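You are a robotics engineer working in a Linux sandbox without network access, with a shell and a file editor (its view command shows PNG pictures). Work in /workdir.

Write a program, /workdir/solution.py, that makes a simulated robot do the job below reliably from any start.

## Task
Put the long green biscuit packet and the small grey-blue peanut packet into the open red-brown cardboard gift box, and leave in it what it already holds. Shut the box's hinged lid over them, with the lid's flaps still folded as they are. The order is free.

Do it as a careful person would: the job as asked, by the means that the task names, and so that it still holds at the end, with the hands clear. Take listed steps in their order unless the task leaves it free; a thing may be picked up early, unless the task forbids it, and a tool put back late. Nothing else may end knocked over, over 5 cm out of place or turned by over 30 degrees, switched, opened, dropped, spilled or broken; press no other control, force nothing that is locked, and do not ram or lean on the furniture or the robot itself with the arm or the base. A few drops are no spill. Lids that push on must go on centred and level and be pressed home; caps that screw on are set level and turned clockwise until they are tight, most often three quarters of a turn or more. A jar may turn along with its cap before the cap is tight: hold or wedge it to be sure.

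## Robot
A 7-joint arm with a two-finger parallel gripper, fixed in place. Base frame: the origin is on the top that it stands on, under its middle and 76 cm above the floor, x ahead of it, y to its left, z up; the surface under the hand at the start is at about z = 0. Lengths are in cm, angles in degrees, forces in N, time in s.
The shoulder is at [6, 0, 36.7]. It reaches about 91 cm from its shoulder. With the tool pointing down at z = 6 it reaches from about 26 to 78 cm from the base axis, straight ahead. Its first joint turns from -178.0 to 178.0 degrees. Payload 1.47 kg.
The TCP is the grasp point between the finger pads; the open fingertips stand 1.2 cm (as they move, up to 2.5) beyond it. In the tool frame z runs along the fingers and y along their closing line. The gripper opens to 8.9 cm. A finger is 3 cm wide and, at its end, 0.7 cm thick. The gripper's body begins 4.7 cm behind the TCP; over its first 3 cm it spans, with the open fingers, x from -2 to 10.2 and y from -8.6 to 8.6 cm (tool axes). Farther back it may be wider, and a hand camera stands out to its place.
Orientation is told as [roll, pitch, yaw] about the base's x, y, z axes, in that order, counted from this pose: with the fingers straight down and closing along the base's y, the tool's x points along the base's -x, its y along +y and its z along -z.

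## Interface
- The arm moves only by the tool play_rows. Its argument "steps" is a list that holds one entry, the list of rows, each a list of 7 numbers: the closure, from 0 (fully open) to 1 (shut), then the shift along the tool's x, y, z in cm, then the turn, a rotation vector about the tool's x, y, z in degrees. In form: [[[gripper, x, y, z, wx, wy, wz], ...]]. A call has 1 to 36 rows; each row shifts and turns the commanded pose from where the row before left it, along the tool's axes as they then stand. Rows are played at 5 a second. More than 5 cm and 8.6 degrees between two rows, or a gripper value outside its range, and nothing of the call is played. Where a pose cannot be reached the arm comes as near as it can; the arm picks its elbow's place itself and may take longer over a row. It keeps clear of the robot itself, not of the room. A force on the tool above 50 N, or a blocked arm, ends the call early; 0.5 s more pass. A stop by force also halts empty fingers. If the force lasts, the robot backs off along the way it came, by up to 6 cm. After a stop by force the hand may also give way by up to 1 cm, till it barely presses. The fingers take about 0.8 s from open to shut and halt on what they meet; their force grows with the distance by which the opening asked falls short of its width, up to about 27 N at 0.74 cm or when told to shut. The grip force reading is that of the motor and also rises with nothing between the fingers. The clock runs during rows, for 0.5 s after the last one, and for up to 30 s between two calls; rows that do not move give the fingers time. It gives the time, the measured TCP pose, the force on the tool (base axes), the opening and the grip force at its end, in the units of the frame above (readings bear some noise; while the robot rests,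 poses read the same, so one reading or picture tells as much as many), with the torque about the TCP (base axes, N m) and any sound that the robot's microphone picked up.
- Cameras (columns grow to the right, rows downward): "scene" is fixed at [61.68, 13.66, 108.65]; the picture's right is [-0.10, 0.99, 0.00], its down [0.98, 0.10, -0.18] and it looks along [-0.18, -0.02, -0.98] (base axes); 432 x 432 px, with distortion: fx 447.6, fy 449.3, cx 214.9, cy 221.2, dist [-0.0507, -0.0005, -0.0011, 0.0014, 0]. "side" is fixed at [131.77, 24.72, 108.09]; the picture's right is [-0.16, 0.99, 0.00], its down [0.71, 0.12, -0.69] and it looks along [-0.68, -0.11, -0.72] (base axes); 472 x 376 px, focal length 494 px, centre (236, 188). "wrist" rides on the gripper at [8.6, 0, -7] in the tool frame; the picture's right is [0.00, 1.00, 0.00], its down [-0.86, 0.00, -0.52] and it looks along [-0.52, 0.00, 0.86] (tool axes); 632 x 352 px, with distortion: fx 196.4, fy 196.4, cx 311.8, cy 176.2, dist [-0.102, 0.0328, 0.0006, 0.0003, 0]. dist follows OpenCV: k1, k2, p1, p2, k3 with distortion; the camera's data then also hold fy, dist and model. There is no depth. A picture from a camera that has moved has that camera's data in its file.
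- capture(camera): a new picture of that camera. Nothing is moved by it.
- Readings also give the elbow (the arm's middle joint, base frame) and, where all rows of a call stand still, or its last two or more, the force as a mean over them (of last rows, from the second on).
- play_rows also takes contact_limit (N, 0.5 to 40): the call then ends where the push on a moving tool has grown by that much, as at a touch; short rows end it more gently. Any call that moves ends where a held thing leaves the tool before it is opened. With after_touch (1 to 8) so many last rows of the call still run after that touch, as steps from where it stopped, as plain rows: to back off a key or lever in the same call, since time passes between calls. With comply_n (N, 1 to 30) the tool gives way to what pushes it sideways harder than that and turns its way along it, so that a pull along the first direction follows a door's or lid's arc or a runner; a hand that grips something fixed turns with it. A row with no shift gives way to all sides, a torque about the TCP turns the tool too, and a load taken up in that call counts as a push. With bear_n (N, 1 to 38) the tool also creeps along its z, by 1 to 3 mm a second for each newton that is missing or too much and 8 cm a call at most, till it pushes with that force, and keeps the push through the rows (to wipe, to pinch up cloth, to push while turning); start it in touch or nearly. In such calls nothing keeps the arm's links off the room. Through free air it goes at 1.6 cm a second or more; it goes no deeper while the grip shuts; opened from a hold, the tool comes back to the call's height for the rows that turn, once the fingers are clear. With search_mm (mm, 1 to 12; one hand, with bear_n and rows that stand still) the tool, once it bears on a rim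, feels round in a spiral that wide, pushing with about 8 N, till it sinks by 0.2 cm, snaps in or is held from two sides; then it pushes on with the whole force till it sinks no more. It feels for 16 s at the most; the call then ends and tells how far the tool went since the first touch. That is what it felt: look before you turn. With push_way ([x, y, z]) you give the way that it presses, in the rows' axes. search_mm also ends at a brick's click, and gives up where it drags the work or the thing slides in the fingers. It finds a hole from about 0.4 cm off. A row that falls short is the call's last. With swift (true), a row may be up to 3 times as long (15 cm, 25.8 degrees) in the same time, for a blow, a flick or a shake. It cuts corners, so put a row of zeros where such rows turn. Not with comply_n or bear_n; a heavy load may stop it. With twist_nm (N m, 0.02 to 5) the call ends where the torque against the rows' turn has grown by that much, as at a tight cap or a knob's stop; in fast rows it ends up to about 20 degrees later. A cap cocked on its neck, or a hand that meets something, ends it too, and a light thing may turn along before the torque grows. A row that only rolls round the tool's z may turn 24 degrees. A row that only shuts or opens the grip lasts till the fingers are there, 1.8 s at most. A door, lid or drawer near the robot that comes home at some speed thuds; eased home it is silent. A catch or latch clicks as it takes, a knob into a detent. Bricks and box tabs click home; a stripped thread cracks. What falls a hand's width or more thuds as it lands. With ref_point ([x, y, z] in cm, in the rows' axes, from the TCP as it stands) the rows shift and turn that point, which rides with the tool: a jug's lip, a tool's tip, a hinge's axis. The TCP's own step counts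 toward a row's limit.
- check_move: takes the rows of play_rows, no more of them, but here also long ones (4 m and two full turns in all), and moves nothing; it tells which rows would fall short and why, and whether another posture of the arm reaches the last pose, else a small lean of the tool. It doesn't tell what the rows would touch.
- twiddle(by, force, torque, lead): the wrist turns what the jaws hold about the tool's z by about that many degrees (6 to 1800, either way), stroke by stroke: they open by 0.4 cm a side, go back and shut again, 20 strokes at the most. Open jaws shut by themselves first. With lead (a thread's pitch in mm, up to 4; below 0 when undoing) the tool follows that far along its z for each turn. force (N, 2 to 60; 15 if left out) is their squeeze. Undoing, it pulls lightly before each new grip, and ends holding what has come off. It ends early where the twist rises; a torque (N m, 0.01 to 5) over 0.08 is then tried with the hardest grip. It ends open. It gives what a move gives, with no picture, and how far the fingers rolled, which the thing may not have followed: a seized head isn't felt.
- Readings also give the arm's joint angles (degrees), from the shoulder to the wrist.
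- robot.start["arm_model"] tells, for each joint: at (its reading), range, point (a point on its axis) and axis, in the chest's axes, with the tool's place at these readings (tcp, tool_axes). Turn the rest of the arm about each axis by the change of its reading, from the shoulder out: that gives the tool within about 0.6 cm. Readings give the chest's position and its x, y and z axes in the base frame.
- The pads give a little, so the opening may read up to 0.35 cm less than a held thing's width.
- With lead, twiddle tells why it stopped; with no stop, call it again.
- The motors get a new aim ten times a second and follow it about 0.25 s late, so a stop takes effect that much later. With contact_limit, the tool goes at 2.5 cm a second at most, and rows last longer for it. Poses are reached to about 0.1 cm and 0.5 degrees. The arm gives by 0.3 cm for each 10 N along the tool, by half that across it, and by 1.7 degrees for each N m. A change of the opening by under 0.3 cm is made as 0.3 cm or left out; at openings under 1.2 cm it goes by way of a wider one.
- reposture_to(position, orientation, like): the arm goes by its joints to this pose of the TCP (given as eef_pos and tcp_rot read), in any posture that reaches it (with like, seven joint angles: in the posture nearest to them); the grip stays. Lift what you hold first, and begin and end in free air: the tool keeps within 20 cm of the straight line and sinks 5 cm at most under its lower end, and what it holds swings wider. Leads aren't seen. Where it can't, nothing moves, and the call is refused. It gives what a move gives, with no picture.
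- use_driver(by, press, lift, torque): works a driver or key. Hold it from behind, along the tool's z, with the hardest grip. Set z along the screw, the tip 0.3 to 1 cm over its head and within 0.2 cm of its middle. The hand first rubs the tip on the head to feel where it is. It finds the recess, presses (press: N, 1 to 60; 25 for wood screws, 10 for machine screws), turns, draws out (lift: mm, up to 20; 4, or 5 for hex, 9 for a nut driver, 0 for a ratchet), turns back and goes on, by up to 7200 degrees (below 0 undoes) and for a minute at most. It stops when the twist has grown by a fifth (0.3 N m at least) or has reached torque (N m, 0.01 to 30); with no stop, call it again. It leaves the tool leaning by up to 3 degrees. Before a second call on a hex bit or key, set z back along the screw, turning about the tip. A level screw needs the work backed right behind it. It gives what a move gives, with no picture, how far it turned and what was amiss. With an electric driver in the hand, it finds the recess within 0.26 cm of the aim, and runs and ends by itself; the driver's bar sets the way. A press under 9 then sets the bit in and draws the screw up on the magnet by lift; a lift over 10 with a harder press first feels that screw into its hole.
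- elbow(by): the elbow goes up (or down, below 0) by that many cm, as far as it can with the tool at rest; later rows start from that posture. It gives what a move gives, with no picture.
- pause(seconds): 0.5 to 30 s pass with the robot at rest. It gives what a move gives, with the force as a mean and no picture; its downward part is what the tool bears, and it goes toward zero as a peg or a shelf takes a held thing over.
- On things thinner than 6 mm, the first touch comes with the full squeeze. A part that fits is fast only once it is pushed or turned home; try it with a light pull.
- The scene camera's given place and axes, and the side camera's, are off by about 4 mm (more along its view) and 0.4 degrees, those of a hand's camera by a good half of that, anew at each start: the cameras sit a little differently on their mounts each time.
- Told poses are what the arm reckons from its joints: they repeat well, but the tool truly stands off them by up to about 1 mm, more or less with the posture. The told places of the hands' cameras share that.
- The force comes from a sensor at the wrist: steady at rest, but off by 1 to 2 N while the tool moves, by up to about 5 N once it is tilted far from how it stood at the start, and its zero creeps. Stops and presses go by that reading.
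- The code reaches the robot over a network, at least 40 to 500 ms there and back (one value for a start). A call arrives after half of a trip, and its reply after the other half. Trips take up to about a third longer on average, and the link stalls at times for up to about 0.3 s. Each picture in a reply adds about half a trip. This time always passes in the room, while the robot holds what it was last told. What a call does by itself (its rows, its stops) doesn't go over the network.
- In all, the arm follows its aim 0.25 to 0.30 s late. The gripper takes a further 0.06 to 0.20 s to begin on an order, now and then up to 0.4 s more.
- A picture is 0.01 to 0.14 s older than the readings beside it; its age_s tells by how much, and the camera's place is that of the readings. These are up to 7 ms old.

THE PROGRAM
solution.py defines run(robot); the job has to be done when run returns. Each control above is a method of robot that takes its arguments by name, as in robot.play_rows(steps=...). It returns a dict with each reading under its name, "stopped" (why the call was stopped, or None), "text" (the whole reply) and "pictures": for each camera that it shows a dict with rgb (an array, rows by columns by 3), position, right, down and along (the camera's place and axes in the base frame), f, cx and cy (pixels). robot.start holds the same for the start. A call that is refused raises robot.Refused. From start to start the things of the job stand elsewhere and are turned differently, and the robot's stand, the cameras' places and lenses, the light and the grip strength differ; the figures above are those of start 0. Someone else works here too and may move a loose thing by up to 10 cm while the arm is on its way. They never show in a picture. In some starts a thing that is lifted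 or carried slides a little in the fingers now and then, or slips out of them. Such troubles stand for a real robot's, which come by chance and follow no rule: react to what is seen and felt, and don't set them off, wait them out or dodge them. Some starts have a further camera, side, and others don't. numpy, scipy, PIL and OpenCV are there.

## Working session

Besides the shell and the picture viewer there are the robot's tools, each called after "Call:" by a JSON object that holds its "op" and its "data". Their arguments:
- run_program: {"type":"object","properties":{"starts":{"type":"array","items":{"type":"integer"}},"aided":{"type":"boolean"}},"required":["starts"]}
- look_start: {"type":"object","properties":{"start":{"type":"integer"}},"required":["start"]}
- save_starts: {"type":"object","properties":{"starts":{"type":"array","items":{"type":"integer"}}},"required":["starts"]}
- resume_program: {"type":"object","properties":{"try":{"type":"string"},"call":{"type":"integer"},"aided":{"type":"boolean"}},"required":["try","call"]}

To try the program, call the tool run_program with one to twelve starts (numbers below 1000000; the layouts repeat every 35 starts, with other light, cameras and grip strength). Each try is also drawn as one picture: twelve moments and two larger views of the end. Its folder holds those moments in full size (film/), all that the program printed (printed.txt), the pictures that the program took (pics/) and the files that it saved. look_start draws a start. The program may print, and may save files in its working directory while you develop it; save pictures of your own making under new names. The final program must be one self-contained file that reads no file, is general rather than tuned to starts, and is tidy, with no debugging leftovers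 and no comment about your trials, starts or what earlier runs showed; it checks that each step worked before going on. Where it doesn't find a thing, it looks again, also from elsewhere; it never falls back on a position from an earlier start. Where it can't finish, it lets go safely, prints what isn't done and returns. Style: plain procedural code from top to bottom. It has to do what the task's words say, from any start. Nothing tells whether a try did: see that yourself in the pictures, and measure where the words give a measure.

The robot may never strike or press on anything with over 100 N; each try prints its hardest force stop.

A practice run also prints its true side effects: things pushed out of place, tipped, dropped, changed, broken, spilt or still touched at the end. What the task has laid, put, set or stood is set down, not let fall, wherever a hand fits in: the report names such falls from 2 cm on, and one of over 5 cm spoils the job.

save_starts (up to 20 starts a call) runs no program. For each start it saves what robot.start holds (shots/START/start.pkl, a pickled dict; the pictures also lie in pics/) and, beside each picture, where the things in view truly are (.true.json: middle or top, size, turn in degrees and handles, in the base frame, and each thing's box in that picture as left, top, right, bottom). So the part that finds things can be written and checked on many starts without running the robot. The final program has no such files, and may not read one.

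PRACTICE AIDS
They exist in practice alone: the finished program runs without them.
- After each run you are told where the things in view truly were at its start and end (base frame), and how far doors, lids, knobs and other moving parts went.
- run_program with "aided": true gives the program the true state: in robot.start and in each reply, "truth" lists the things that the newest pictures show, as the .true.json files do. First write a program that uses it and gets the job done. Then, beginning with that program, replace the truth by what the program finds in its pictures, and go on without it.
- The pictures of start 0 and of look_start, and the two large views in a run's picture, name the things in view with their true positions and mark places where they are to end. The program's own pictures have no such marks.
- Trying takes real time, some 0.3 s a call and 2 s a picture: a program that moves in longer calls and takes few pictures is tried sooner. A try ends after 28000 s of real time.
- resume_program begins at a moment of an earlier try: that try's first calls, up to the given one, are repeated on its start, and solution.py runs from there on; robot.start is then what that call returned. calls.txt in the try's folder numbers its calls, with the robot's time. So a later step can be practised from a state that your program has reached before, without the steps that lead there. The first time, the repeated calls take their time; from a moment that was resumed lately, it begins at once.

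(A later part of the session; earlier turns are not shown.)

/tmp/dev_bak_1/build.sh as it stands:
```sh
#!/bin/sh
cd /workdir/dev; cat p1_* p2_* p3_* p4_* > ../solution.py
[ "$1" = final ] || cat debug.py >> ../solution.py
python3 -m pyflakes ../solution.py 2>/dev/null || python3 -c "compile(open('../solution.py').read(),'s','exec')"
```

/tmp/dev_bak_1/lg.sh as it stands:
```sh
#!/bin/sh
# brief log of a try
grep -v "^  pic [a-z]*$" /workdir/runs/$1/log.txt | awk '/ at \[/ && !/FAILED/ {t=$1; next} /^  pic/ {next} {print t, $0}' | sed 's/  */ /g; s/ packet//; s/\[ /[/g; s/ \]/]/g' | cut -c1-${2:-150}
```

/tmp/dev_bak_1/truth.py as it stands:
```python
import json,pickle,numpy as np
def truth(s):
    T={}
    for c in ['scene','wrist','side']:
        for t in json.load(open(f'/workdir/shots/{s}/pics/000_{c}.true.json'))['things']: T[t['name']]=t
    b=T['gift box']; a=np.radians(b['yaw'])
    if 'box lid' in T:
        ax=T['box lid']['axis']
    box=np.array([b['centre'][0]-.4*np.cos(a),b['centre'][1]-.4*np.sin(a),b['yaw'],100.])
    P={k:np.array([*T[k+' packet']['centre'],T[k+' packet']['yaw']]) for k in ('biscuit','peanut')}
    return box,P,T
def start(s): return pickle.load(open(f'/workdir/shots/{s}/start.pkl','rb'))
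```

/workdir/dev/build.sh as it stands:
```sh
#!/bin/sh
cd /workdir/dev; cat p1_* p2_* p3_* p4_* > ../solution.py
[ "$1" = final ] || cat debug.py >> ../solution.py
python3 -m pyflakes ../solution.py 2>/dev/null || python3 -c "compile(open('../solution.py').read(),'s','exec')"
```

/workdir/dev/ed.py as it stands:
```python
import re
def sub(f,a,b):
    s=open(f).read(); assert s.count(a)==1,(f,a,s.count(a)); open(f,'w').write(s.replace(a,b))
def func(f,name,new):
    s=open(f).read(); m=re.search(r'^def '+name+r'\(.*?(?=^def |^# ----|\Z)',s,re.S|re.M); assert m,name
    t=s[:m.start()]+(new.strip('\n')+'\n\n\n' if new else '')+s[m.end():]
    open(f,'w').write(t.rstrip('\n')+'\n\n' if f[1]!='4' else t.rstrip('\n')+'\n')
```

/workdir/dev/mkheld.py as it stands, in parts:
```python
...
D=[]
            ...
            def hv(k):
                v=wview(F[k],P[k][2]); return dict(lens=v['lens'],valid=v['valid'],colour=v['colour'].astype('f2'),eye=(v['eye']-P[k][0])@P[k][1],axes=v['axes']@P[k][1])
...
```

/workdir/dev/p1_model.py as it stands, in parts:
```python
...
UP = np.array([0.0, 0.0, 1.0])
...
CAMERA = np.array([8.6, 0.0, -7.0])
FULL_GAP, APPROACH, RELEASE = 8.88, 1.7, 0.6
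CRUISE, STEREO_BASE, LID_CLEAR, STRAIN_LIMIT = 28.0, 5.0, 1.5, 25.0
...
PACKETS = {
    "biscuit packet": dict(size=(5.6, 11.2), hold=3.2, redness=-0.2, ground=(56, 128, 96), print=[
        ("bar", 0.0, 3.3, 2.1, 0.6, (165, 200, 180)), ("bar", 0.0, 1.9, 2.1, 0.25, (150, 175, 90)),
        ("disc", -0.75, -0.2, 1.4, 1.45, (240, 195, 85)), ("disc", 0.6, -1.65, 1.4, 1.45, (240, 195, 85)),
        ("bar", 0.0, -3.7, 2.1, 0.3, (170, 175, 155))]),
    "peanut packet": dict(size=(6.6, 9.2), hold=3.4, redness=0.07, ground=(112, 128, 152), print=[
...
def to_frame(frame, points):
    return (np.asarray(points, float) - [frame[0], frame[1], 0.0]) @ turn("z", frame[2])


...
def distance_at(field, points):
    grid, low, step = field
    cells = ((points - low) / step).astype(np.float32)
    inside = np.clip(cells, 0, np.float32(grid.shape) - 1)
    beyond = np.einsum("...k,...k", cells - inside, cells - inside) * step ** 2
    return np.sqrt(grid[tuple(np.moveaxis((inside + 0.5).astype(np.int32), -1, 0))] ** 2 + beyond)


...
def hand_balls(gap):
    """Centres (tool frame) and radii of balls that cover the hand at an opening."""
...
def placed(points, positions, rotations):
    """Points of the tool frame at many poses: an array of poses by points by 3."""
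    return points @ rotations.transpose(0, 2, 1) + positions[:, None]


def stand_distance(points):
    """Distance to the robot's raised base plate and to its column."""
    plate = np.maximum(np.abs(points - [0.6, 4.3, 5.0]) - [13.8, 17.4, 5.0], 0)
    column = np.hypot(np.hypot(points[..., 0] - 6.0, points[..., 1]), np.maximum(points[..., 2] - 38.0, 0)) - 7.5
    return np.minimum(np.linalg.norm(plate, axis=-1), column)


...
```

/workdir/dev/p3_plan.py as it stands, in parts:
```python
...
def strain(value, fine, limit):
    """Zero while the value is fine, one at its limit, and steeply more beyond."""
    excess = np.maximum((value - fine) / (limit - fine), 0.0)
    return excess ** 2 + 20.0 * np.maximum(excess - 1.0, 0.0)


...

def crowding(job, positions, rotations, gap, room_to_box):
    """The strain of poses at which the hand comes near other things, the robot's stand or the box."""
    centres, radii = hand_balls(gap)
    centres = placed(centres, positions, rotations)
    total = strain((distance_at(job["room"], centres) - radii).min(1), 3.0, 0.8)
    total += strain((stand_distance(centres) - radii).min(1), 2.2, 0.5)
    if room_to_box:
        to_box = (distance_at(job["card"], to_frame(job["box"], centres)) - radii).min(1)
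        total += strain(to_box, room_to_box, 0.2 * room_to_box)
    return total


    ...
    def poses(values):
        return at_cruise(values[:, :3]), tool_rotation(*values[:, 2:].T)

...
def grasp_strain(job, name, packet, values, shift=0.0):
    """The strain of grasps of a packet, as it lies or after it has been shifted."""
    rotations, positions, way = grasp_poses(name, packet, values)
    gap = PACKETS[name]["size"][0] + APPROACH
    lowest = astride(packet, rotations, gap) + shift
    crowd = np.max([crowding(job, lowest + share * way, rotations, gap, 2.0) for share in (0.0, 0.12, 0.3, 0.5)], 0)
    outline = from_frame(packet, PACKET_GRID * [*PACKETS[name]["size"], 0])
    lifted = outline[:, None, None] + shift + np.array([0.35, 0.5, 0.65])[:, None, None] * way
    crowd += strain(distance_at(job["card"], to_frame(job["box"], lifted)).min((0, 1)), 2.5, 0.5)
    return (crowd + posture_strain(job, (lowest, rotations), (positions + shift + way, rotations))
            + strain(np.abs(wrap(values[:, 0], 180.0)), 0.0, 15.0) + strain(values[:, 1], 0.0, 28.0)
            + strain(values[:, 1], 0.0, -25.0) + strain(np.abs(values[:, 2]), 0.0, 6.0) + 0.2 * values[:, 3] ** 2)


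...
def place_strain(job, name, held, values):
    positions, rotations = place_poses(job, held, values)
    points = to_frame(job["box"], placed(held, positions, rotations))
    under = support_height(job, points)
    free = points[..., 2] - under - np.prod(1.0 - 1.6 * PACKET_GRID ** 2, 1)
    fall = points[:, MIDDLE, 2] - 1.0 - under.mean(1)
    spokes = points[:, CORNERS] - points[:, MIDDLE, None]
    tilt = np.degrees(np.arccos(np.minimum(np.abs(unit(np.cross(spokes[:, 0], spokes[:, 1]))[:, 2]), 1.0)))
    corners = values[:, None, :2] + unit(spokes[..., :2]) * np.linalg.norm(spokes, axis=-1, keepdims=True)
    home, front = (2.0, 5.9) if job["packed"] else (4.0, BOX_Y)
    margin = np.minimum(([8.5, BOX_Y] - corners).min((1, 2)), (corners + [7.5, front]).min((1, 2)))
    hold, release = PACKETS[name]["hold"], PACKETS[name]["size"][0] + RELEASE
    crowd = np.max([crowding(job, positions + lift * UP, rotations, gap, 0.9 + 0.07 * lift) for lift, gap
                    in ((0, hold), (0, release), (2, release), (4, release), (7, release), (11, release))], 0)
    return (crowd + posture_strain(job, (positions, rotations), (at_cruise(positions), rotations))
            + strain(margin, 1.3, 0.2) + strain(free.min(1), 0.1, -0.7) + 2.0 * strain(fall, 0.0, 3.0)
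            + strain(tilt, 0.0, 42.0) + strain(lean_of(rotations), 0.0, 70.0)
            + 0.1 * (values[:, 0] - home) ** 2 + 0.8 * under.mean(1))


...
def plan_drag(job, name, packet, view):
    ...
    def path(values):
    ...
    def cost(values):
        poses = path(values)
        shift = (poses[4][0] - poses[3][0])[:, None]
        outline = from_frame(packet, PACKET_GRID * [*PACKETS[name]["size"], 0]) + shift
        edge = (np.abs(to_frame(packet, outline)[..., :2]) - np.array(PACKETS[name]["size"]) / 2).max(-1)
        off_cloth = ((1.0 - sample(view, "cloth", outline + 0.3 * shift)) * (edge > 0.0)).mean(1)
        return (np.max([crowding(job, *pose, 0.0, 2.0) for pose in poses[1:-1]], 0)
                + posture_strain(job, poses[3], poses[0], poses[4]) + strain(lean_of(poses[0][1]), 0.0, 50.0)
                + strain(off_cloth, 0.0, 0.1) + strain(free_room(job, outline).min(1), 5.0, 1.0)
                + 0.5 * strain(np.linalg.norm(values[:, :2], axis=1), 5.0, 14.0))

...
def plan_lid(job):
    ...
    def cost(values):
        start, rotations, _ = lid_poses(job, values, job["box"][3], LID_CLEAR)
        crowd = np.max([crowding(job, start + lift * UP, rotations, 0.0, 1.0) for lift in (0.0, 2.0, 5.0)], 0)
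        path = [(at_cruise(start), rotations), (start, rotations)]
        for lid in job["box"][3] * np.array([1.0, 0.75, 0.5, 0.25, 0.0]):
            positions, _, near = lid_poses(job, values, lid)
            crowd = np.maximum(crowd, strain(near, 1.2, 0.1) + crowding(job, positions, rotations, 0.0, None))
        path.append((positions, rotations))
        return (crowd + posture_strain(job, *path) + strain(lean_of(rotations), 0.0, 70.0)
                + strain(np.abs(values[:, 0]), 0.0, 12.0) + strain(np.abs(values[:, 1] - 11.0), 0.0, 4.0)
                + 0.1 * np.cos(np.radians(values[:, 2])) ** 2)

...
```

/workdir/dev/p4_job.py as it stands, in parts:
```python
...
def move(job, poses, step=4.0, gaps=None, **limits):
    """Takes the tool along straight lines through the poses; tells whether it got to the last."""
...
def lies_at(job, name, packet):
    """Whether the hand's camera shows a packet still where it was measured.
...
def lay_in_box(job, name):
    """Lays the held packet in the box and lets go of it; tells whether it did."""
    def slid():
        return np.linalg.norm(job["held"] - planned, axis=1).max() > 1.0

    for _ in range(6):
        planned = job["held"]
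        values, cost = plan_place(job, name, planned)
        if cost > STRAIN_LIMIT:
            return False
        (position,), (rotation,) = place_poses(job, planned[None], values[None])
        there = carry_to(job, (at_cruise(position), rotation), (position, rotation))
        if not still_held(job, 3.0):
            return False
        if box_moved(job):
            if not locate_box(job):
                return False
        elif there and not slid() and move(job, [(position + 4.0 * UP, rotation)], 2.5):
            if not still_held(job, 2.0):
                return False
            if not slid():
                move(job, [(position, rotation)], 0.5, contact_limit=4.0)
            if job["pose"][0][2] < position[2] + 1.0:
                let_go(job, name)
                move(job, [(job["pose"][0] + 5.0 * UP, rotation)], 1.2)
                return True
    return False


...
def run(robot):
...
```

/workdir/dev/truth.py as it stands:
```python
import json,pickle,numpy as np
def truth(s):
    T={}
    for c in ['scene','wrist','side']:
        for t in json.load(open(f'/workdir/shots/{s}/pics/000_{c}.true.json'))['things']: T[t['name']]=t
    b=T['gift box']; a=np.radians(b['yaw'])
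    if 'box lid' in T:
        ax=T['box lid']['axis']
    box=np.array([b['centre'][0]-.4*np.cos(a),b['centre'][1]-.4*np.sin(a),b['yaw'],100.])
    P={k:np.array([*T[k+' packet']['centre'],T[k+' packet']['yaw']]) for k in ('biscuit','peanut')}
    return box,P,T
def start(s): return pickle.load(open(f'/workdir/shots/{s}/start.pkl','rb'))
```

```bash
cd /workdir/dev; cat t9.py; cat lg.sh; cat t12.py; ls /workdir /workdir/dev
```

```text
from lib import *
exec(open('t4.py').read().split('card=box_field')[0].split('import time')[1])
card=box_field(100.)
for s in map(int,sys.argv[1:]):
    box,P,T=truth(s); job=dict(arm=arm_chain(start(s)),box=box,card=card,room=room_field(truth_room(T)),packed={},held=None)
    V=start_views(start(s),('scene','side')); o=''
    for n in ('biscuit','peanut'):
        name=n+' packet'; pk=np.array([*P[n][:2],P[n][3],1.3])
        for attempt in range(3):
            v,c=plan_transfer(job,name,pk); g=v[None,:4]; gs=grasp_strain(job,name,pk,g)[0]
            o+=f' {n[0]} {c:.1f} g{gs:.1f} ({wrap(v[0],180):.0f} {v[1]:.0f} {v[2]:.0f})'
            if gs<=1.2+.6*attempt: break
            view=dict(V[0],cloth=np.maximum(V[0]['cloth'],1-V[0]['valid']))
            path,dc,after=plan_drag(job,name,pk,view); sh=(path[4][0]-path[3][0])[:2]
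            ok=not(dc>min(2+gs,25) or after>.8*gs)
            o+=f' DRAG{sh.round(0)} lean {lean_of(path[0][1][None])[0]:.0f} c{dc:.1f} a{after:.1f} {"" if ok else "NO"}'
            if not ok: break
            pk[:2]+=.85*sh
        held=held_points(name,pk,g,*grasp_poses(name,pk,g)[:2]); pts=to_frame(box,placed(held,*place_poses(job,held,v[None,4:])))[0]
        ax=pts[9]-pts[5]; nrm=unit(np.cross(ax,pts[12]-pts[2])); o+=f' t{np.degrees(np.arccos(abs(nrm[2]))):.0f} |'
        job['packed'][name]=np.array([*pts[7,:2],np.degrees(np.arctan2(ax[1],ax[0]))-90,1.3])
    print(s,o,flush=True)
#!/bin/sh
# brief log of a try
awk '/ at \[/ && !/FAILED/ {t=$1; next} /^  pic/ {p=$3; next} {print t, p, $0}' /workdir/runs/$1/log.txt | sed 's/ packet//g; s/  */ /g; s/\[ /[/g; s/ \]/]/g; s/ \[[0-9.]*\]$//' | cut -c1-${2:-150}
from lib import *
import re
run=sys.argv[1]; t0,t1=map(float,sys.argv[2:4]); s=int(run.split('start')[1])%35; box=truth(s)[0]; card=panel_points(box_panels(100),.2)[0]; arm=arm_chain(start(s))
from scipy.spatial import cKDTree
K=cKDTree(card)
for l in open(f'/workdir/runs/{run}/log.txt'):
    m=re.match(r'\s+([\d.]+) at (\[.*?\]) (\[.*?\]) gap ([\d.]+) F (\[.*?\]) J (\[.*?\])',l)
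    if m and t0<=float(m[1])<=t1:
        p,r,g,F,J=[eval(m[k]) for k in range(2,7)]; R=turn('xyz',r)@TOOL_DOWN; c,rad=hand_balls(g)
        d,i=K.query(to_frame(box,c@R.T+p)); d-=rad; k=d.argmin(); L,lr=link_balls(arm,np.array([J],float)); dl=K.query(to_frame(box,L[0]))[0]-lr
        print(m[1],p,r,g,F,'clear %.1f'%d[k],'ball',c[k].round(1),'card',card[i[k]].round(1),'links %.1f'%dl.min())
/workdir:
dev
pics
runs
shots
solution.py
start0
summ.py

/workdir/dev:
base.py
build.sh
cam.py
debug.py
e1.py
e2.py
e3.py
e4.py
ed.py
kin.py
lg.sh
lib.py
mkheld.py
mont.py
p1_model.py
p2_vision.py
p3_plan.py
p4_job.py
pics.py
t1.py
t10.py
t11.py
t12.py
t13.py
t14.py
t15.py
t16.py
t17.py
t18.py
t2.py
t3.py
t4.py
t5.py
t6.py
t7.py
t8.py
t9.py
tr.py
truth.py
x_creep.py
x_grasp.py
```

```bash
cd /workdir/dev; cp -r /workdir/dev /tmp/dev_bak_019; cat > /tmp/e.py <<'EOF'
from ed import *
sub('p1_model.py','return points @ rotations.transpose(0, 2, 1) + positions[:, None]','return points @ rotations.transpose(0, 2, 1) + positions[..., None, :]')
func('p3_plan.py','crowding','''
def along(positions, way, shares):
    """Positions, one for each plan, shifted by several shares of a way: an array of shares by plans by 3."""
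    return positions + np.reshape(shares, (-1, 1, 1)) * way


def crowding(job, path, rotations, gap, room_to_box):
    """The strain of paths on which the hand comes near other things, the robot's stand or the box."""
    centres, radii = hand_balls(gap)
    centres = placed(centres, path, rotations)
    total = strain((distance_at(job["room"], centres) - radii).min((0, 2)), 3.0, 0.8)
    total += strain((stand_distance(centres) - radii).min((0, 2)), 2.2, 0.5)
    if room_to_box:
        to_box = (distance_at(job["card"], to_frame(job["box"], centres)) - radii).min((0, 2))
        total += strain(to_box, room_to_box, 0.2 * room_to_box)
    return total
''')
sub('p3_plan.py','''    crowd = np.max([crowding(job, lowest + share * way, rotations, gap, 2.0) for share in (0.0, 0.12, 0.3, 0.5)], 0)
''','''    crowd = crowding(job, along(lowest, way, np.linspace(0.0, 0.7, 9)), rotations, gap, 2.0)
''')
sub('p3_plan.py','''    crowd = np.max([crowding(job, positions + lift * UP, rotations, gap, 0.9 + 0.07 * lift) for lift, gap
                    in ((0, hold), (0, release), (2, release), (4, release), (7, release), (11, release))], 0)
''','''    crowd = np.max([crowding(job, along(positions, UP, np.linspace(0.0, CLEAR_OF_PACKET, 4)), rotations, release, 0.95),
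                    crowding(job, along(positions, UP, [0.0, 2.0]), rotations, hold, 0.95),
                    crowding(job, along(positions, UP, np.arange(4.0, 17.0, 1.5)), rotations, hold, 1.4)], 0)
''')
sub('p3_plan.py','''        return (np.max([crowding(job, *pose, 0.0, 2.0) for pose in poses[1:-1]], 0)
''','''        (top, rotations), (first, _), (last, _) = poses[0], poses[3], poses[4]
        swept = np.vstack([along(first, top - first, np.linspace(0.0, 0.7, 8)), along(first, last - first, [0.33, 0.67]),
                           along(last, UP, np.arange(0.0, 18.0, 2.5))])
        return (crowding(job, swept, rotations, 0.0, 2.0)
''')
sub('p3_plan.py','''        crowd = np.max([crowding(job, start + lift * UP, rotations, 0.0, 1.0) for lift in (0.0, 2.0, 5.0)], 0)
''','''        crowd = crowding(job, along(start, UP, np.arange(0.0, 8.0, 1.5)), rotations, 0.0, 1.0)
''')
sub('p3_plan.py','crowding(job, positions, rotations, 0.0, None))','crowding(job, positions[None], rotations, 0.0, None))')
sub('p1_model.py','FULL_GAP, APPROACH, RELEASE = 8.88, 1.7, 0.6','FULL_GAP, APPROACH, RELEASE, CLEAR_OF_PACKET = 8.88, 1.7, 0.6, 5.0')
sub('p4_job.py','''                move(job, [(job["pose"][0] + 5.0 * UP, rotation)], 1.2)
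''','''                clear = (job["pose"][0] + CLEAR_OF_PACKET * UP, rotation)
                move(job, [clear, clear], 1.2, gaps=[job["gap"], PACKETS[name]["hold"]])
''')
EOF
python3 /tmp/e.py || PYTHONPATH=. python3 /tmp/e.py; grep -n "along" p1_model.py p2_vision.py p3_plan.py p4_job.py | head -40
```

```text
p1_model.py:4:The box's frame has x along its length, y toward the hinge and z up; a box is (x, y, yaw, lid),
p1_model.py:21:# Balls that cover the arm: a joint, the way from it along its axis and along the next joint's, and the radius.
p1_model.py:179:    centres = [points[:, k] + along * axes[:, k] + across * axes[:, (k + 1) % 7] for k, along, across, _ in ARM_BALLS]
p1_model.py:234:    along, out = lid_axes(lid)
p1_model.py:237:        return [[a, y, top] + b * along - depth * out for a, b, depth in corners]
p2_vision.py:22:                axes=np.array([picture["right"], picture["down"], picture["along"]], float))
p2_vision.py:295:    across, along = held[12] - held[2], held[9] - held[5]
p2_vision.py:297:    face = spots @ [across, along * np.sign(along[0])] + held[MIDDLE] - np.outer(1.2 - 4.3 * spots[:, 1] ** 2, UP)
p3_plan.py:30:def along(positions, way, shares):
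p3_plan.py:48:    """The strain of the arm's postures along a path of poses, each given for many plans at once."""
p3_plan.py:127:    crowd = crowding(job, along(lowest, way, np.linspace(0.0, 0.7, 9)), rotations, gap, 2.0)
p3_plan.py:164:    crowd = np.max([crowding(job, along(positions, UP, np.linspace(0.0, CLEAR_OF_PACKET, 4)), rotations, release, 0.95),
p3_plan.py:165:                    crowding(job, along(positions, UP, [0.0, 2.0]), rotations, hold, 0.95),
p3_plan.py:166:                    crowding(job, along(positions, UP, np.arange(4.0, 17.0, 1.5)), rotations, hold, 1.4)], 0)
p3_plan.py:225:        swept = np.vstack([along(first, top - first, np.linspace(0.0, 0.7, 8)), along(first, last - first, [0.33, 0.67]),
p3_plan.py:226:                           along(last, UP, np.arange(0.0, 18.0, 2.5))])
p3_plan.py:240:    along, out = lid_axes(lid)
p3_plan.py:243:    tips = np.outer(values[:, 0], [1, 0, 0]) + [0, BOX_Y, BOX_TOP + 0.1] + np.outer(radius, along)
p3_plan.py:248:    beyond, above = np.maximum(balls @ along - LID_LENGTH, 0.0), balls @ out
p3_plan.py:259:        crowd = crowding(job, along(start, UP, np.arange(0.0, 8.0, 1.5)), rotations, 0.0, 1.0)
p4_job.py:32:    """Takes the tool along straight lines through the poses; tells whether it got to the last."""Traceback (most recent call last):
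  File "/tmp/e.py", line 1, in <module>
    from ed import *
ModuleNotFoundError: No module named 'ed'
```

```bash
cd /workdir/dev; sed -i 's/def along(/def shifted(/; s/\balong(\(lowest\|positions\|first\|last\|start\)/shifted(\1/g' p3_plan.py; ./build.sh; cat lib.py; (time python3 t9.py 0 8 21 29) > /tmp/a.txt 2>&1 & (time python3 t9.py 3 4 23 26) > /tmp/b.txt 2>&1; wait; cat /tmp/a.txt /tmp/b.txt
```

```text
import sys,os
_d=os.path.dirname(os.path.abspath(__file__))
for _f in sorted(os.listdir(_d)):
    if _f[0]=='p' and _f[1].isdigit(): exec(compile(open(_d+'/'+_f).read(),_f,'exec'))
from truth import *
def start_views(d,cams=('scene','side','wrist')):
    arm=arm_chain(d); c,r=hand_balls(d['finger_gap']); R=turn('xyz',d['tcp_rot'])@TOOL_DOWN
    c=c@R.T+d['eef_pos']; l,lr=link_balls(arm,np.array([d['joint angles']]))
    return [make_view(d['pictures'][k],np.vstack([c,l[0]]),np.r_[r+.15,lr],k=='wrist') for k in cams]
import cam as _cam
_M=np.array([[0,1,0],[-.8561,0,-.5168],[-.5168,0,.8561]])
def wview(path,gap=8.88):
    c=_cam.load(path); A=np.array([c['right'],c['down'],c['along']]); R=A.T@_M; p=c['position']-R@[8.6,0,-7]
    b,r=hand_balls(gap); v=make_view(c,b@R.T+p,r+.15,True); v['rgb']=c['rgb']; v['p']=p; v['R']=R; return v
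def draw_box(v,box):
    im=np.clip(np.exp(v['colour'][...,:1]+np.stack([v['colour'][...,2],0*v['colour'][...,2],v['colour'][...,1]],-1))*(.5+.5*v['valid'][...,None]),0,255).astype('u1')
    im=cv2.resize(im,None,fx=2,fy=2,interpolation=cv2.INTER_CUBIC)
    for P in box_panels(box[3]):
        cv2.polylines(im,[np.int32((pixels_of(v,from_frame(box,P))*2+.5)*16)],True,(0,255,255),1,cv2.LINE_AA,4)
    return im
np.set_printoptions(precision=2,suppress=True,linewidth=200)
def pic(run,n):
    import glob
    return [f for f in sorted(glob.glob(f'/workdir/runs/{run}/pics/*.png')) if '/000_' not in f][n]
def card_img(v): return np.uint8(np.dstack([0.25*v['cloth'],v['card'][...,1],v['card'][...,0]])*200+40*v['valid'][...,None]).clip(0,255)
0  b 1.2 g0.3 (-1 -11 -0) t4 | p 1.7 g0.0 (-1 2 0) t11 |
8  b 1.1 g0.2 (-2 11 1) t10 | p 2.2 g0.7 (-1 -3 -0) t6 |
21  b 61.5 g57.6 (2 40 -6) DRAG[-12.   3.] lean 55 c5.2 a1.5  b 2.3 g1.5 (-0 -23 0) t4 | p 1.8 g0.4 (-0 -6 -0) t2 |
29  b 1.1 g0.1 (1 -5 -1) t11 | p 13.8 g11.3 (6 27 -1) DRAG[-1. 12.] lean 48 c3.8 a19.1 NO t11 |

real	1m45.672s
user	1m43.678s
sys	0m0.606s
3  b 3.6 g0.2 (-2 8 -1) t27 | p 5.0 g2.5 (-12 -19 -3) DRAG[ 6. -6.] lean 24 c0.3 a0.4  p 3.0 g0.7 (1 16 -1) t17 |
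4  b 1.2 g0.1 (1 2 -1) t12 | p 1.8 g0.4 (1 -12 1) t6 |
23  b 9.9 g8.7 (15 34 -6) DRAG[-11.   2.] lean 20 c0.6 a0.1  b 1.4 g0.4 (-2 -13 0) t8 | p 2.1 g0.6 (-0 -14 -1) t6 |
26  b 11.6 g9.5 (4 37 -6) DRAG[-10.   2.] lean 30 c0.9 a0.2  b 2.5 g0.5 (-4 -16 0) t13 | p 2.6 g0.4 (2 -7 1) t17 |

real	3m2.201s
user	3m0.043s
sys	0m1.095s
```

```bash
cd /workdir/dev; python3 -m cProfile -s tottime t9.py 0 2>&1 | head -22
```

```text
0  b 1.2 g0.3 (-1 -11 -0) t4 | p 1.7 g0.0 (-1 2 0) t11 |
         3309512 function calls (3290939 primitive calls) in 12.554 seconds

   Ordered by: internal time

   ncalls  tottime  percall  cumtime  percall filename:lineno(function)
      898    1.864    0.002    3.056    0.003 p1_model.py:116(distance_at)
      210    1.381    0.007    2.036    0.010 p1_model.py:216(stand_distance)
     2924    1.252    0.000    2.506    0.001 p1_model.py:133(forward)
      212    0.782    0.004    3.993    0.019 p1_model.py:146(inverse)
    18446    0.760    0.000    0.760    0.000 {method 'reduce' of 'numpy.ufunc' objects}
     7096    0.599    0.000    0.599    0.000 _methods.py:98(_clip)
      556    0.406    0.001    0.464    0.001 p1_model.py:87(to_frame)
        2    0.388    0.194    0.388    0.194 {built-in method scipy.ndimage._nd_image.euclidean_feature_transform}
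      898    0.373    0.000    0.373    0.000 {built-in method numpy._core._multiarray_umath.c_einsum}
    23242    0.352    0.000    1.154    0.000 numeric.py:1556(cross)
    53849    0.327    0.000    0.327    0.000 {method 'astype' of 'numpy.ndarray' objects}
      318    0.309    0.001    0.309    0.001 p1_model.py:211(placed)
   141266    0.291    0.000    0.455    0.000 numeric.py:1420(normalize_axis_tuple)
    70630    0.204    0.000    0.750    0.000 numeric.py:1482(moveaxis)
     2711    0.196    0.000    0.237    0.000 _linalg.py:382(solve)
     3293    0.166    0.000    0.711    0.000 _linalg.py:2623(norm)
```

```bash
cd /workdir/dev; cat mkheld.py t14.py t18.py; ls ../runs | tr '\n' ' '
```

```text
from lib import *
import re,glob,pickle
D=[]
for d in sorted(glob.glob('../runs/01[1-9]_*')+glob.glob('../runs/02*')):
    run=d.split('/')[-1]
    if run.startswith('012'): continue
    F=[f for f in sorted(glob.glob(f'{d}/pics/*.png')) if '/000_' not in f]
    T={};P={};ref=None;lastheld=-9;first=False
    for l in open(d+'/log.txt'):
        m=re.match(r'\s+([\d.]+) at (\[.*?\]) (\[.*?\]) gap ([\d.]+)',l)
        if m: p,r,g=[eval(m[k]) for k in (2,3,4)]; R=turn('xyz',r)@TOOL_DOWN
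        m=re.match(r'  pic (\w+) #(\d+)',l)
        if m:
            n=int(m[2]); T.update({k:np.array(eval(f'[{c}]')) for k,c in re.findall(r'(bisc|pean) \[(.*?)\]',l)}); P[n]=(np.array(p),R,g,dict(T)) if n>2 else None
        m=re.match(r'plan_transfer \((\w+ packet) \[(.*?)\]\) -> \(\[(.*?)\]',l)
        if m: name=m[1]; pk=np.array(m[2].split(),float); val=np.array(m[3].split(),float)[None,:4]; first=True
        if l.startswith('held'):
            nudge=lastheld==n-1 and not first and wasfirstview and np.linalg.norm(P[n][0]-P[n-1][0])<5
            if first: ref=n-1; held=held_points(name,pk,val,P[ref][1][None],P[ref][0][None])[0]; first=False
            a=n-1 if nudge else ref
            def hv(k):
                v=wview(F[k],P[k][2]); return dict(lens=v['lens'],valid=v['valid'],colour=v['colour'].astype('f2'),eye=(v['eye']-P[k][0])@P[k][1],axes=v['axes']@P[k][1])
            rel=lambda k:(P[k][3][name[:4]]-P[k][0])@P[k][1]
            if name[:4] in P[n][3] and name[:4] in P[a][3]:
                D.append(dict(run=run,a=a,n=n,name=name,nudge=nudge,held=held,A=hv(a),B=hv(n),ra=rel(a),rb=rel(n),q=float(l.split()[-1])))
            if not nudge: ref=n
            lastheld=n; wasfirstview=not nudge
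pickle.dump(D,open('/tmp/held.pkl','wb')); print(len(D))
for name in PACKETS:
    X=[d for d in D if d['name']==name and np.linalg.norm(d['ra'])<4]; print(name,np.mean([d['ra']-d['held'][7] for d in X],0),np.std([d['ra']-d['held'][7] for d in X],0))
from lib import *
import pickle
D=pickle.load(open('/tmp/held.pkl','rb'))
def fh(first, now, held, s1,s2,w,lo,hi,ac,up):
    def detail(view):
        colour = cv2.GaussianBlur(view["colour"].astype('f4'), (0, 0), s1)
        colour -= cv2.GaussianBlur(colour, (0, 0), s2)
        return dict(view, colour=np.tanh(colour * np.float32(w)))
    def moved(points, values):
        return placed(points - held[MIDDLE], held[MIDDLE] + values[:, :3], turn("y", values[:, 3:]))
    def cost(values):
        after = sample(now, "colour", moved(face, values)).reshape(len(values), -1)
        match = after @ unit(before) / (np.linalg.norm(after, axis=1) + 0.1)
        return ((values / [10, 6, 8, 150]) ** 2).sum(1) - match
    first, now = detail(first), detail(now)
    across, along = held[12] - held[2], held[9] - held[5]
    spots = combos(np.linspace(-ac, ac, 15), np.linspace(lo, hi, 29))
    face = spots @ [across, along * np.sign(along[0])] + held[MIDDLE] - np.outer(up*(1.0 - 3.6 * spots[:, 1]**2), UP)
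    face = face[sample(first, "valid", face[None])[0] > 0.9]
    before = sample(first, "colour", face[None]).ravel()
    values, least = search(cost, [(-2.5, 2.5), (-0.8, 0.8), (-0.8, 1.6), (-30, 30)], 150)
    return values,-least
def ev(*a):
    o=[]
    for name in PACKETS:
        R={}
        for d in D:
            if d['name']!=name: continue
            ha,hb=np.linalg.norm(d['ra'])<5,np.linalg.norm(d['rb'])<5
            v,q=fh(d['A'],d['B'],d['held'],*a)
            k=('held' if ha and hb else 'lost')+('N' if d['nudge'] else '')
            R.setdefault(k,[]).append(q)
            if ha and hb: R.setdefault('err',[]).append(np.linalg.norm(v[:3]-(d['rb']-d['ra'])))
        o.append(' '.join(f'{k}:{np.sort(R[k])[:3] if k[0]=="h" else np.sort(R[k])[-3:]}' for k in sorted(R))+f' med {np.median(R["held"]):.2f} {np.median(R["err"]):.2f}')
    print(a); print('  '+'\n  '.join(o),flush=True)
for a in eval(sys.argv[1]): ev(*a)
# slides in the fingers per pick
import re,glob,sys
for f in sorted(glob.glob('/workdir/runs/*/log.txt')):
    if f.split('/')[3][:3]<sys.argv[1]: continue
    drag={}; cur=None; out=[]
    for l in open(f):
        if l.startswith('plan_transfer'):
            nm=l[15:19]; v=re.findall(r'\[(.*?)\]',l)[1].split(); cur=[nm,drag.get(nm,0),float(v[1]),float(v[2]),[]]; out.append(cur)
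        a=re.match(r'\s+([\d.]+) at \[.*?, .*?, (.*?)\] (\[.*?\]) gap ([\d.]+)',l)
        if a and float(a[2])<4.6 and float(a[4])<.5: drag[nm]=drag.get(nm,0)+1
        if l.startswith('held'): x=[float(t) for t in re.findall(r'\[(.*?)\]',l)[0].split()]; cur[4].append('(%.1f %.1f q%s)'%(x[0],x[2],l.split()[-1]))
    for o in out:
        if o[4] and (o[1] or len(sys.argv)>2): print(f.split('/')[3],o[0],'drags',o[1],'pitch %.0f roll %.0f'%tuple(o[2:4]),*o[4])
003_start0 004_start0 005_start0 006_start0 007_start0 008_start0 009_start0 009_start1 009_start20 009_start3 010_start11 010_start12 010_start16 010_start18 011_start17 011_start18 011_start19 011_start20 011_start21 011_start23 011_start26 011_start29 011_start3 011_start7 012_start11 012_start12 012_start16 012_start6 013_start100 013_start73 013_start77 013_start87 013_start91 013_start93 013_start96 013_start97 013_start98 013_start99 014_start11 014_start12 014_start16 014_start6 015_start108 015_start112 015_start122 015_start124 015_start125 015_start126 015_start128 015_start131 015_start133 015_start134 015_start135 016_start108 017_start126 018_start108 018_start126 018_start134 019_start140 019_start141 019_start142 019_start143 019_start144 019_start145 019_start146 019_start147 019_start148 019_start149 019_start150 019_start151 
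```

```bash
cd /workdir/dev; python3 t18.py 015 all; (python3 mkheld.py; python3 t14.py "[(2,14,[1,6,6],-.22,.35,.25,1.2)]") 2>&1 | tail
```

```text
015_start108 bisc drags 0 pitch 7 roll -2 (0.0 0.1 q0.98) (-0.0 -0.0 q0.88) (-0.1 0.1 q0.97)
015_start112 bisc drags 1 pitch -12 roll 3 (-0.0 0.2 q0.98) (-0.6 0.7 q0.83) (0.1 -0.1 q0.95) (-0.0 0.0 q0.98)
015_start112 pean drags 0 pitch -5 roll 0 (-0.1 0.0 q0.97) (0.0 0.1 q0.83) (0.0 -0.1 q0.95)
015_start122 bisc drags 1 pitch 1 roll -0 (0.1 0.1 q0.98) (-0.0 -0.0 q0.88) (0.0 -0.0 q0.98)
015_start122 pean drags 0 pitch -12 roll 0 (0.0 -0.0 q0.97) (0.2 -0.2 q0.74) (0.0 -0.0 q0.97)
015_start124 bisc drags 0 pitch -6 roll -0 (0.1 0.0 q0.98) (-0.2 0.2 q0.92) (0.1 -0.1 q0.97)
015_start124 pean drags 1 pitch -6 roll -0 (0.1 -0.1 q0.95) (-0.1 0.2 q0.85) (0.0 -0.1 q0.97)
015_start125 bisc drags 0 pitch 4 roll 0 (-0.0 0.1 q0.99) (0.1 0.1 q0.95) (0.1 -0.1 q0.95)
015_start125 pean drags 1 pitch 3 roll 0 (-0.3 0.4 q0.92) (0.1 0.4 q0.85) (0.0 -0.1 q0.96)
015_start126 pean drags 0 pitch -8 roll 0 (0.1 -0.1 q0.98) (-0.0 0.1 q0.93) (-0.1 0.0 q0.95)
015_start128 bisc drags 1 pitch -7 roll -0 (0.1 -0.0 q0.96) (0.0 0.1 q0.84) (-0.1 0.1 q0.95)
015_start128 pean drags 0 pitch -10 roll -1 (0.0 -0.0 q0.96) (0.1 0.1 q0.87) (-0.1 0.1 q0.95)
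015_start131 bisc drags 1 pitch -10 roll 1 (0.0 0.0 q0.99) (-0.2 0.4 q0.90) (0.0 0.1 q0.91)
015_start131 pean drags 0 pitch -7 roll 1 (-0.0 0.0 q0.97) (-0.1 0.2 q0.80) (-0.1 0.1 q0.92)
015_start133 bisc drags 1 pitch -17 roll 0 (0.0 0.1 q0.96) (0.2 0.3 q0.91) (-0.1 0.0 q0.93)
015_start133 pean drags 1 pitch -16 roll 1 (-0.2 0.9 q0.91) (-0.0 0.3 q0.94) (0.1 0.0 q0.97)
015_start134 bisc drags 0 pitch -6 roll 1 (0.0 0.0 q0.99) (0.1 0.0 q0.90) (-0.0 0.2 q0.92) (0.0 -0.1 q0.95)
015_start134 pean drags 0 pitch 18 roll -4 (-0.2 0.4 q0.93) (-0.2 0.1 q0.92) (0.1 0.1 q0.93) (0.0 0.1 q0.92)
015_start135 bisc drags 0 pitch -8 roll 1 (0.1 0.1 q0.96) (-0.4 0.4 q0.79) (0.0 0.0 q0.97)
015_start135 pean drags 2 pitch -7 roll -0 (0.1 -0.1 q0.97) (-0.0 0.1 q0.83) (0.1 0.1 q0.97)
018_start108 bisc drags 0 pitch 14 roll -1 (-0.1 0.1 q0.98) (0.1 -0.1 q0.86) (-0.0 0.0 q0.98)
018_start108 pean drags 1 pitch 15 roll 1 (-1.0 1.6 q0.78)
018_start108 pean drags 1 pitch 19 roll -1 (-0.5 0.8 q0.89) (-0.0 -0.0 q0.90) (0.1 -0.1 q0.97)
018_start126 bisc drags 4 pitch -20 roll -0 (0.1 0.1 q0.91) (0.1 0.1 q0.84) (-0.1 0.1 q0.97)
018_start126 pean drags 0 pitch -7 roll 0 (0.1 0.1 q0.96) (-0.3 0.2 q0.91) (0.1 -0.0 q0.97)
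018_start134 bisc drags 0 pitch -6 roll -0 (-0.0 0.1 q0.99) (0.1 -0.0 q0.89) (-0.0 -0.0 q0.96)
018_start134 pean drags 0 pitch 28 roll -0 (-0.5 0.5 q0.92) (-0.1 0.1 q0.94) (-0.1 0.1 q0.96)
019_start140 bisc drags 0 pitch -11 roll 0 (0.0 0.1 q0.97) (-0.0 0.0 q0.94) (-0.1 0.0 q0.97)
019_start140 pean drags 0 pitch 1 roll 0 (-0.0 0.0 q0.99) (-0.0 0.0 q0.95) (0.0 0.0 q0.96)
019_start141 bisc drags 0 pitch -19 roll 3 (0.1 0.1 q0.96) (-0.0 -0.0 q0.86) (-0.1 0.0 q0.88)
019_start141 pean drags 0 pitch -12 roll 0 (-0.0 -0.0 q0.98) (-0.1 0.3 q0.65) (0.2 -0.1 q0.86) (-0.0 0.1 q0.88) (-0.1 -0.0 q0.93)
019_start142 bisc drags 0 pitch -8 roll 1 (-0.1 0.1 q0.98) (-0.0 0.0 q0.90) (-0.1 0.1 q0.87)
019_start142 pean drags 0 pitch -14 roll -0 (0.1 -0.0 q0.97) (-0.1 0.1 q0.93) (-0.2 0.1 q0.93)
019_start143 bisc drags 0 pitch 4 roll -1 (-0.0 0.1 q0.96) (-0.1 0.1 q0.82) (-0.0 -0.0 q0.94)
019_start143 pean drags 2 pitch 17 roll -1 (-0.8 0.9 q0.80)
019_start143 pean drags 2 pitch -10 roll 0 (-0.4 1.0 q0.90) (0.0 0.2 q0.95) (0.1 0.1 q0.97)
019_start144 bisc drags 0 pitch 4 roll -1 (-0.0 0.1 q0.97) (-0.2 0.0 q0.74) (0.0 0.0 q0.95)
019_start144 pean drags 0 pitch -10 roll 0 (0.1 0.0 q0.97) (-0.1 0.0 q0.84) (-0.1 0.2 q0.93)
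019_start145 bisc drags 0 pitch -10 roll -1 (-0.0 0.1 q0.98) (-0.1 0.2 q0.78) (-0.0 -0.0 q0.92)
019_start145 pean drags 0 pitch -11 roll -0 (-0.0 -0.0 q0.97) (-0.4 0.4 q0.56) (0.0 -0.0 q0.90)
019_start146 bisc drags 0 pitch -13 roll -1 (-0.0 0.1 q0.97) (0.0 0.2 q0.93) (-0.1 0.1 q0.97)
019_start146 pean drags 0 pitch -8 roll 0 (-0.1 -0.0 q0.97) (-0.2 0.2 q0.90) (-0.0 -0.0 q0.94)
019_start147 bisc drags 2 pitch -11 roll 2 (-0.1 0.2 q0.98) (-0.3 0.4 q0.90) (-0.0 0.1 q0.99)
019_start147 pean drags 0 pitch -7 roll 0 (-0.1 0.1 q0.98) (-0.5 0.4 q0.83) (0.0 0.1 q0.87) (-0.1 -0.0 q0.96)
019_start148 bisc drags 0 pitch 10 roll 1 (-0.1 0.1 q0.99) (0.1 -0.0 q0.98) (-0.1 -0.0 q0.98)
019_start148 pean drags 0 pitch -4 roll 1 (-0.0 0.0 q0.97) (-0.1 0.1 q0.90) (-0.0 0.1 q0.89)
019_start149 bisc drags 0 pitch -19 roll 2 (-0.1 0.2 q0.96) (-0.1 0.2 q0.73) (0.2 -0.2 q0.86)
019_start149 pean drags 2 pitch -12 roll 0 (-0.0 -0.0 q0.94) (0.2 -0.1 q0.76) (-0.1 0.1 q0.93)
019_start150 bisc drags 0 pitch -4 roll 5 (0.0 0.1 q0.98) (-0.6 0.5 q0.81) (-0.0 0.0 q0.97) (-0.1 0.0 q0.94)
019_start150 pean drags 0 pitch -6 roll 1 (0.0 0.1 q0.98) (0.0 0.1 q0.92) (0.0 -0.1 q0.96)
019_start151 bisc drags 0 pitch -2 roll -0 (-0.1 0.1 q0.95) (-0.1 0.1 q0.72) (-0.0 0.0 q0.96)
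019_start151 pean drags 0 pitch -1 roll -0 (0.1 -0.1 q0.96) (-0.1 0.0 q0.78) (-0.1 0.1 q0.95)
Traceback (most recent call last):
  File "/workdir/dev/mkheld.py", line 9, in <module>
    for l in open(d+'/log.txt'):
             ~~~~^^^^^^^^^^^^^^
FileNotFoundError: [Errno 2] No such file or directory: '../runs/014_start11/log.txt'
(2, 14, [1, 6, 6], -0.22, 0.35, 0.25, 1.2)
  err:[0.34 0.66 2.32] held:[0.37 0.71 0.73] heldN:[0.79 0.89 0.95] lost:[0.25 0.26 0.27] lostN:[0.45 0.49 0.57] med 0.97 0.12
  err:[0.72 0.76 0.94] held:[0.64 0.66 0.71] heldN:[0.72 0.74 0.8 ] lost:[0.37 0.42 0.81] lostN:[0.75 0.75 0.92] med 0.91 0.13
```

```bash
cd /workdir/dev; python3 - <<'EOF'
from ed import *
s=open('mkheld.py').read()
s=s.replace("if run.startswith('012'): continue","if run[:3] in ('012','014') or not os.path.exists(d+'/log.txt'): continue")
s=s.replace("            if name[:4] in P[n][3] and name[:4] in P[a][3]:","""            if not P[n][3]: D.append(dict(run=run,a=a,n=n,name=name,nudge=nudge,held=held,A=hv(a),B=hv(n),ra=held[7],rb=held[7],q=float(l.split()[-1])))
            if name[:4] in P[n][3] and name[:4] in P[a][3]:""")
s=s.replace("nudge=lastheld==n-1 and","nudge=run<'015' and lastheld==n-1 and")
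open('mkheld.py','w').write(s)
EOF
python3 mkheld.py; (python3 t14.py "[(2,14,[1,6,6],-.22,.35,.25,1.2),(2,14,[1,6,6],-.2,.28,.2,1.2),(2,8,[1,6,6],-.2,.28,.2,1.2)]" > /tmp/a.txt &  python3 t14.py "[(2,14,[.5,6,6],-.2,.28,.2,1.2),(1.5,6,[1,6,6],-.22,.3,.22,1.2),(2,8,[.5,8,8],-.22,.35,.25,1.2)]" >/tmp/b.txt; wait); cat /tmp/a.txt /tmp/b.txt
```

```text
318
biscuit packet [ 0.01 -0.    0.11] [0.15 0.08 0.13]
peanut packet [-0.07  0.   -0.16] [0.17 0.09 0.29]
(2, 14, [1, 6, 6], -0.22, 0.35, 0.25, 1.2)
  err:[0.71 0.8  2.34] held:[0.37 0.71 0.73] heldN:[0.79 0.89 0.95] lost:[0.25 0.26 0.27] lostN:[0.45 0.49 0.57] med 0.95 0.11
  err:[1.11 1.22 1.42] held:[0.55 0.64 0.66] heldN:[0.72 0.74 0.8 ] lost:[0.37 0.42 0.81] lostN:[0.75 0.75 0.92] med 0.92 0.14
(2, 14, [1, 6, 6], -0.2, 0.28, 0.2, 1.2)
  err:[0.72 0.82 2.35] held:[0.45 0.66 0.7 ] heldN:[0.74 0.86 0.96] lost:[0.32 0.34 0.35] lostN:[0.48 0.52 0.66] med 0.96 0.12
  err:[1.24 1.36 1.58] held:[0.61 0.62 0.66] heldN:[0.72 0.76 0.79] lost:[0.38 0.47 0.83] lostN:[0.79 0.86 0.93] med 0.94 0.14
(2, 8, [1, 6, 6], -0.2, 0.28, 0.2, 1.2)
  err:[1.05 1.07 2.07] held:[0.43 0.53 0.57] heldN:[0.67 0.82 0.93] lost:[0.28 0.29 0.32] lostN:[0.3  0.41 0.48] med 0.95 0.12
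  err:[1.49 1.66 1.85] held:[0.51 0.56 0.6 ] heldN:[0.57 0.61 0.79] lost:[0.32 0.36 0.81] lostN:[0.69 0.79 0.92] med 0.93 0.14
(2, 14, [0.5, 6, 6], -0.2, 0.28, 0.2, 1.2)
  err:[0.83 0.84 2.34] held:[0.44 0.65 0.72] heldN:[0.73 0.85 0.97] lost:[0.34 0.35 0.36] lostN:[0.49 0.53 0.67] med 0.96 0.13
  err:[1.16 1.33 1.49] held:[0.63 0.66 0.67] heldN:[0.69 0.79 0.8 ] lost:[0.42 0.46 0.85] lostN:[0.76 0.85 0.94] med 0.95 0.14
(1.5, 6, [1, 6, 6], -0.22, 0.3, 0.22, 1.2)
  err:[0.92 0.98 2.04] held:[0.38 0.48 0.55] heldN:[0.69 0.83 0.91] lost:[0.21 0.23 0.26] lostN:[0.25 0.31 0.36] med 0.94 0.11
  err:[1.39 1.76 1.86] held:[0.46 0.52 0.55] heldN:[0.42 0.62 0.74] lost:[0.23 0.31 0.78] lostN:[0.55 0.67 0.89] med 0.91 0.14
(2, 8, [0.5, 8, 8], -0.22, 0.35, 0.25, 1.2)
  err:[0.73 0.86 2.16] held:[0.35 0.61 0.63] heldN:[0.73 0.86 0.95] lost:[0.21 0.23 0.3 ] lostN:[0.22 0.38 0.42] med 0.95 0.11
  err:[1.31 1.32 1.41] held:[0.51 0.57 0.6 ] heldN:[0.57 0.59 0.76] lost:[0.26 0.38 0.79] lostN:[0.59 0.66 0.9 ] med 0.93 0.14
```

```bash
cd /workdir/runs; grep -c "lies_at.*True" */log.txt | awk -F: '{s+=$2} END {print s}'; grep -B2 "lies_at.*False" */log.txt | cut -c1-200; grep -l MOVED */printed.txt; grep "box again" */printed.txt; ls 019_start141; cat 019_start141/calls.txt | head -20
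```

```text
115
013_start98/log.txt-  pic wrist #40
013_start98/log.txt-fit_packet (peanut packet [-17.85 -51.15 240.     1.3 ] 3.00) -> ([-19.1 -50.8 228.    1.3] 0.43) [0.2]
013_start98/log.txt:lies_at (peanut packet [-17.85 -51.15 240.     1.3 ]) -> False [0.3]
--
018_start126/log.txt-  pic wrist #12
018_start126/log.txt-fit_packet (biscuit packet [66.65 54.95 94.    1.3 ] 3.00) -> ([67.95 54.75 88.    1.3 ] 0.45) [0.2]
018_start126/log.txt:lies_at (biscuit packet [66.65 54.95 94.    1.3 ]) -> False [0.3]
015_start134/printed.txt:box again 69.1
015_start134/printed.txt:box again 191.3
015_start134/printed.txt:box again 237.3
boxcheck_124.npz
boxcheck_136.npz
boxcheck_154.npz
boxcheck_38.npz
boxcheck_63.npz
calls.txt
film
film.png
log.txt
pics
printed.txt
solution.py
things.npy
1 0.1 s capture
2 0.6 s capture
3 1.0 s capture
4 8.0 s reposture_to
5 8.2 s capture
6 10.6 s play_rows
7 10.8 s capture
8 16.7 s reposture_to
9 16.9 s capture
10 18.5 s play_rows
11 18.7 s capture
12 20.4 s capture
13 20.8 s capture
14 21.2 s capture
15 28.2 s reposture_to
16 28.4 s capture
17 30.0 s play_rows
18 30.3 s capture
19 38.3 s reposture_to
20 38.5 s capture
```

```bash
cd /workdir/dev; cat > t19.py <<'EOF'
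from lib import *
import re,glob
for f in sorted(glob.glob('/workdir/runs/*/log.txt')):
    run=f.split('/')[3]
    if run[:3]<sys.argv[1]: continue
    s=int(run.split('start')[1])%35; box,P,T=truth(s); o=[]; seen=set()
    for l in open(f):
        m=re.match(r'plan_transfer \((\w+) packet \[(.*?)\]\)',l)
        if m and m[1] not in seen:
            seen.add(m[1]); p=np.array(m[2].split(),float); o.append((m[1],round(float(np.linalg.norm(p[:2]-P[m[1]][:2])),1)))
        m=re.match(r'fit_box_and_lid .*-> \(\[(.*?)\]',l)
        if m: p=np.array(m[1].split(),float); o.append(('box',round(float(np.linalg.norm(p[:2]-box[:2])),1)))
    if any(x[1]>.7 for x in o): print(run,o)
EOF
python3 t19.py 009
```

```text
013_start98 [('biscuit', 0.0), ('peanut', 70.8)]
015_start122 [('box', 0.1), ('biscuit', 0.1), ('peanut', 1.2)]
```

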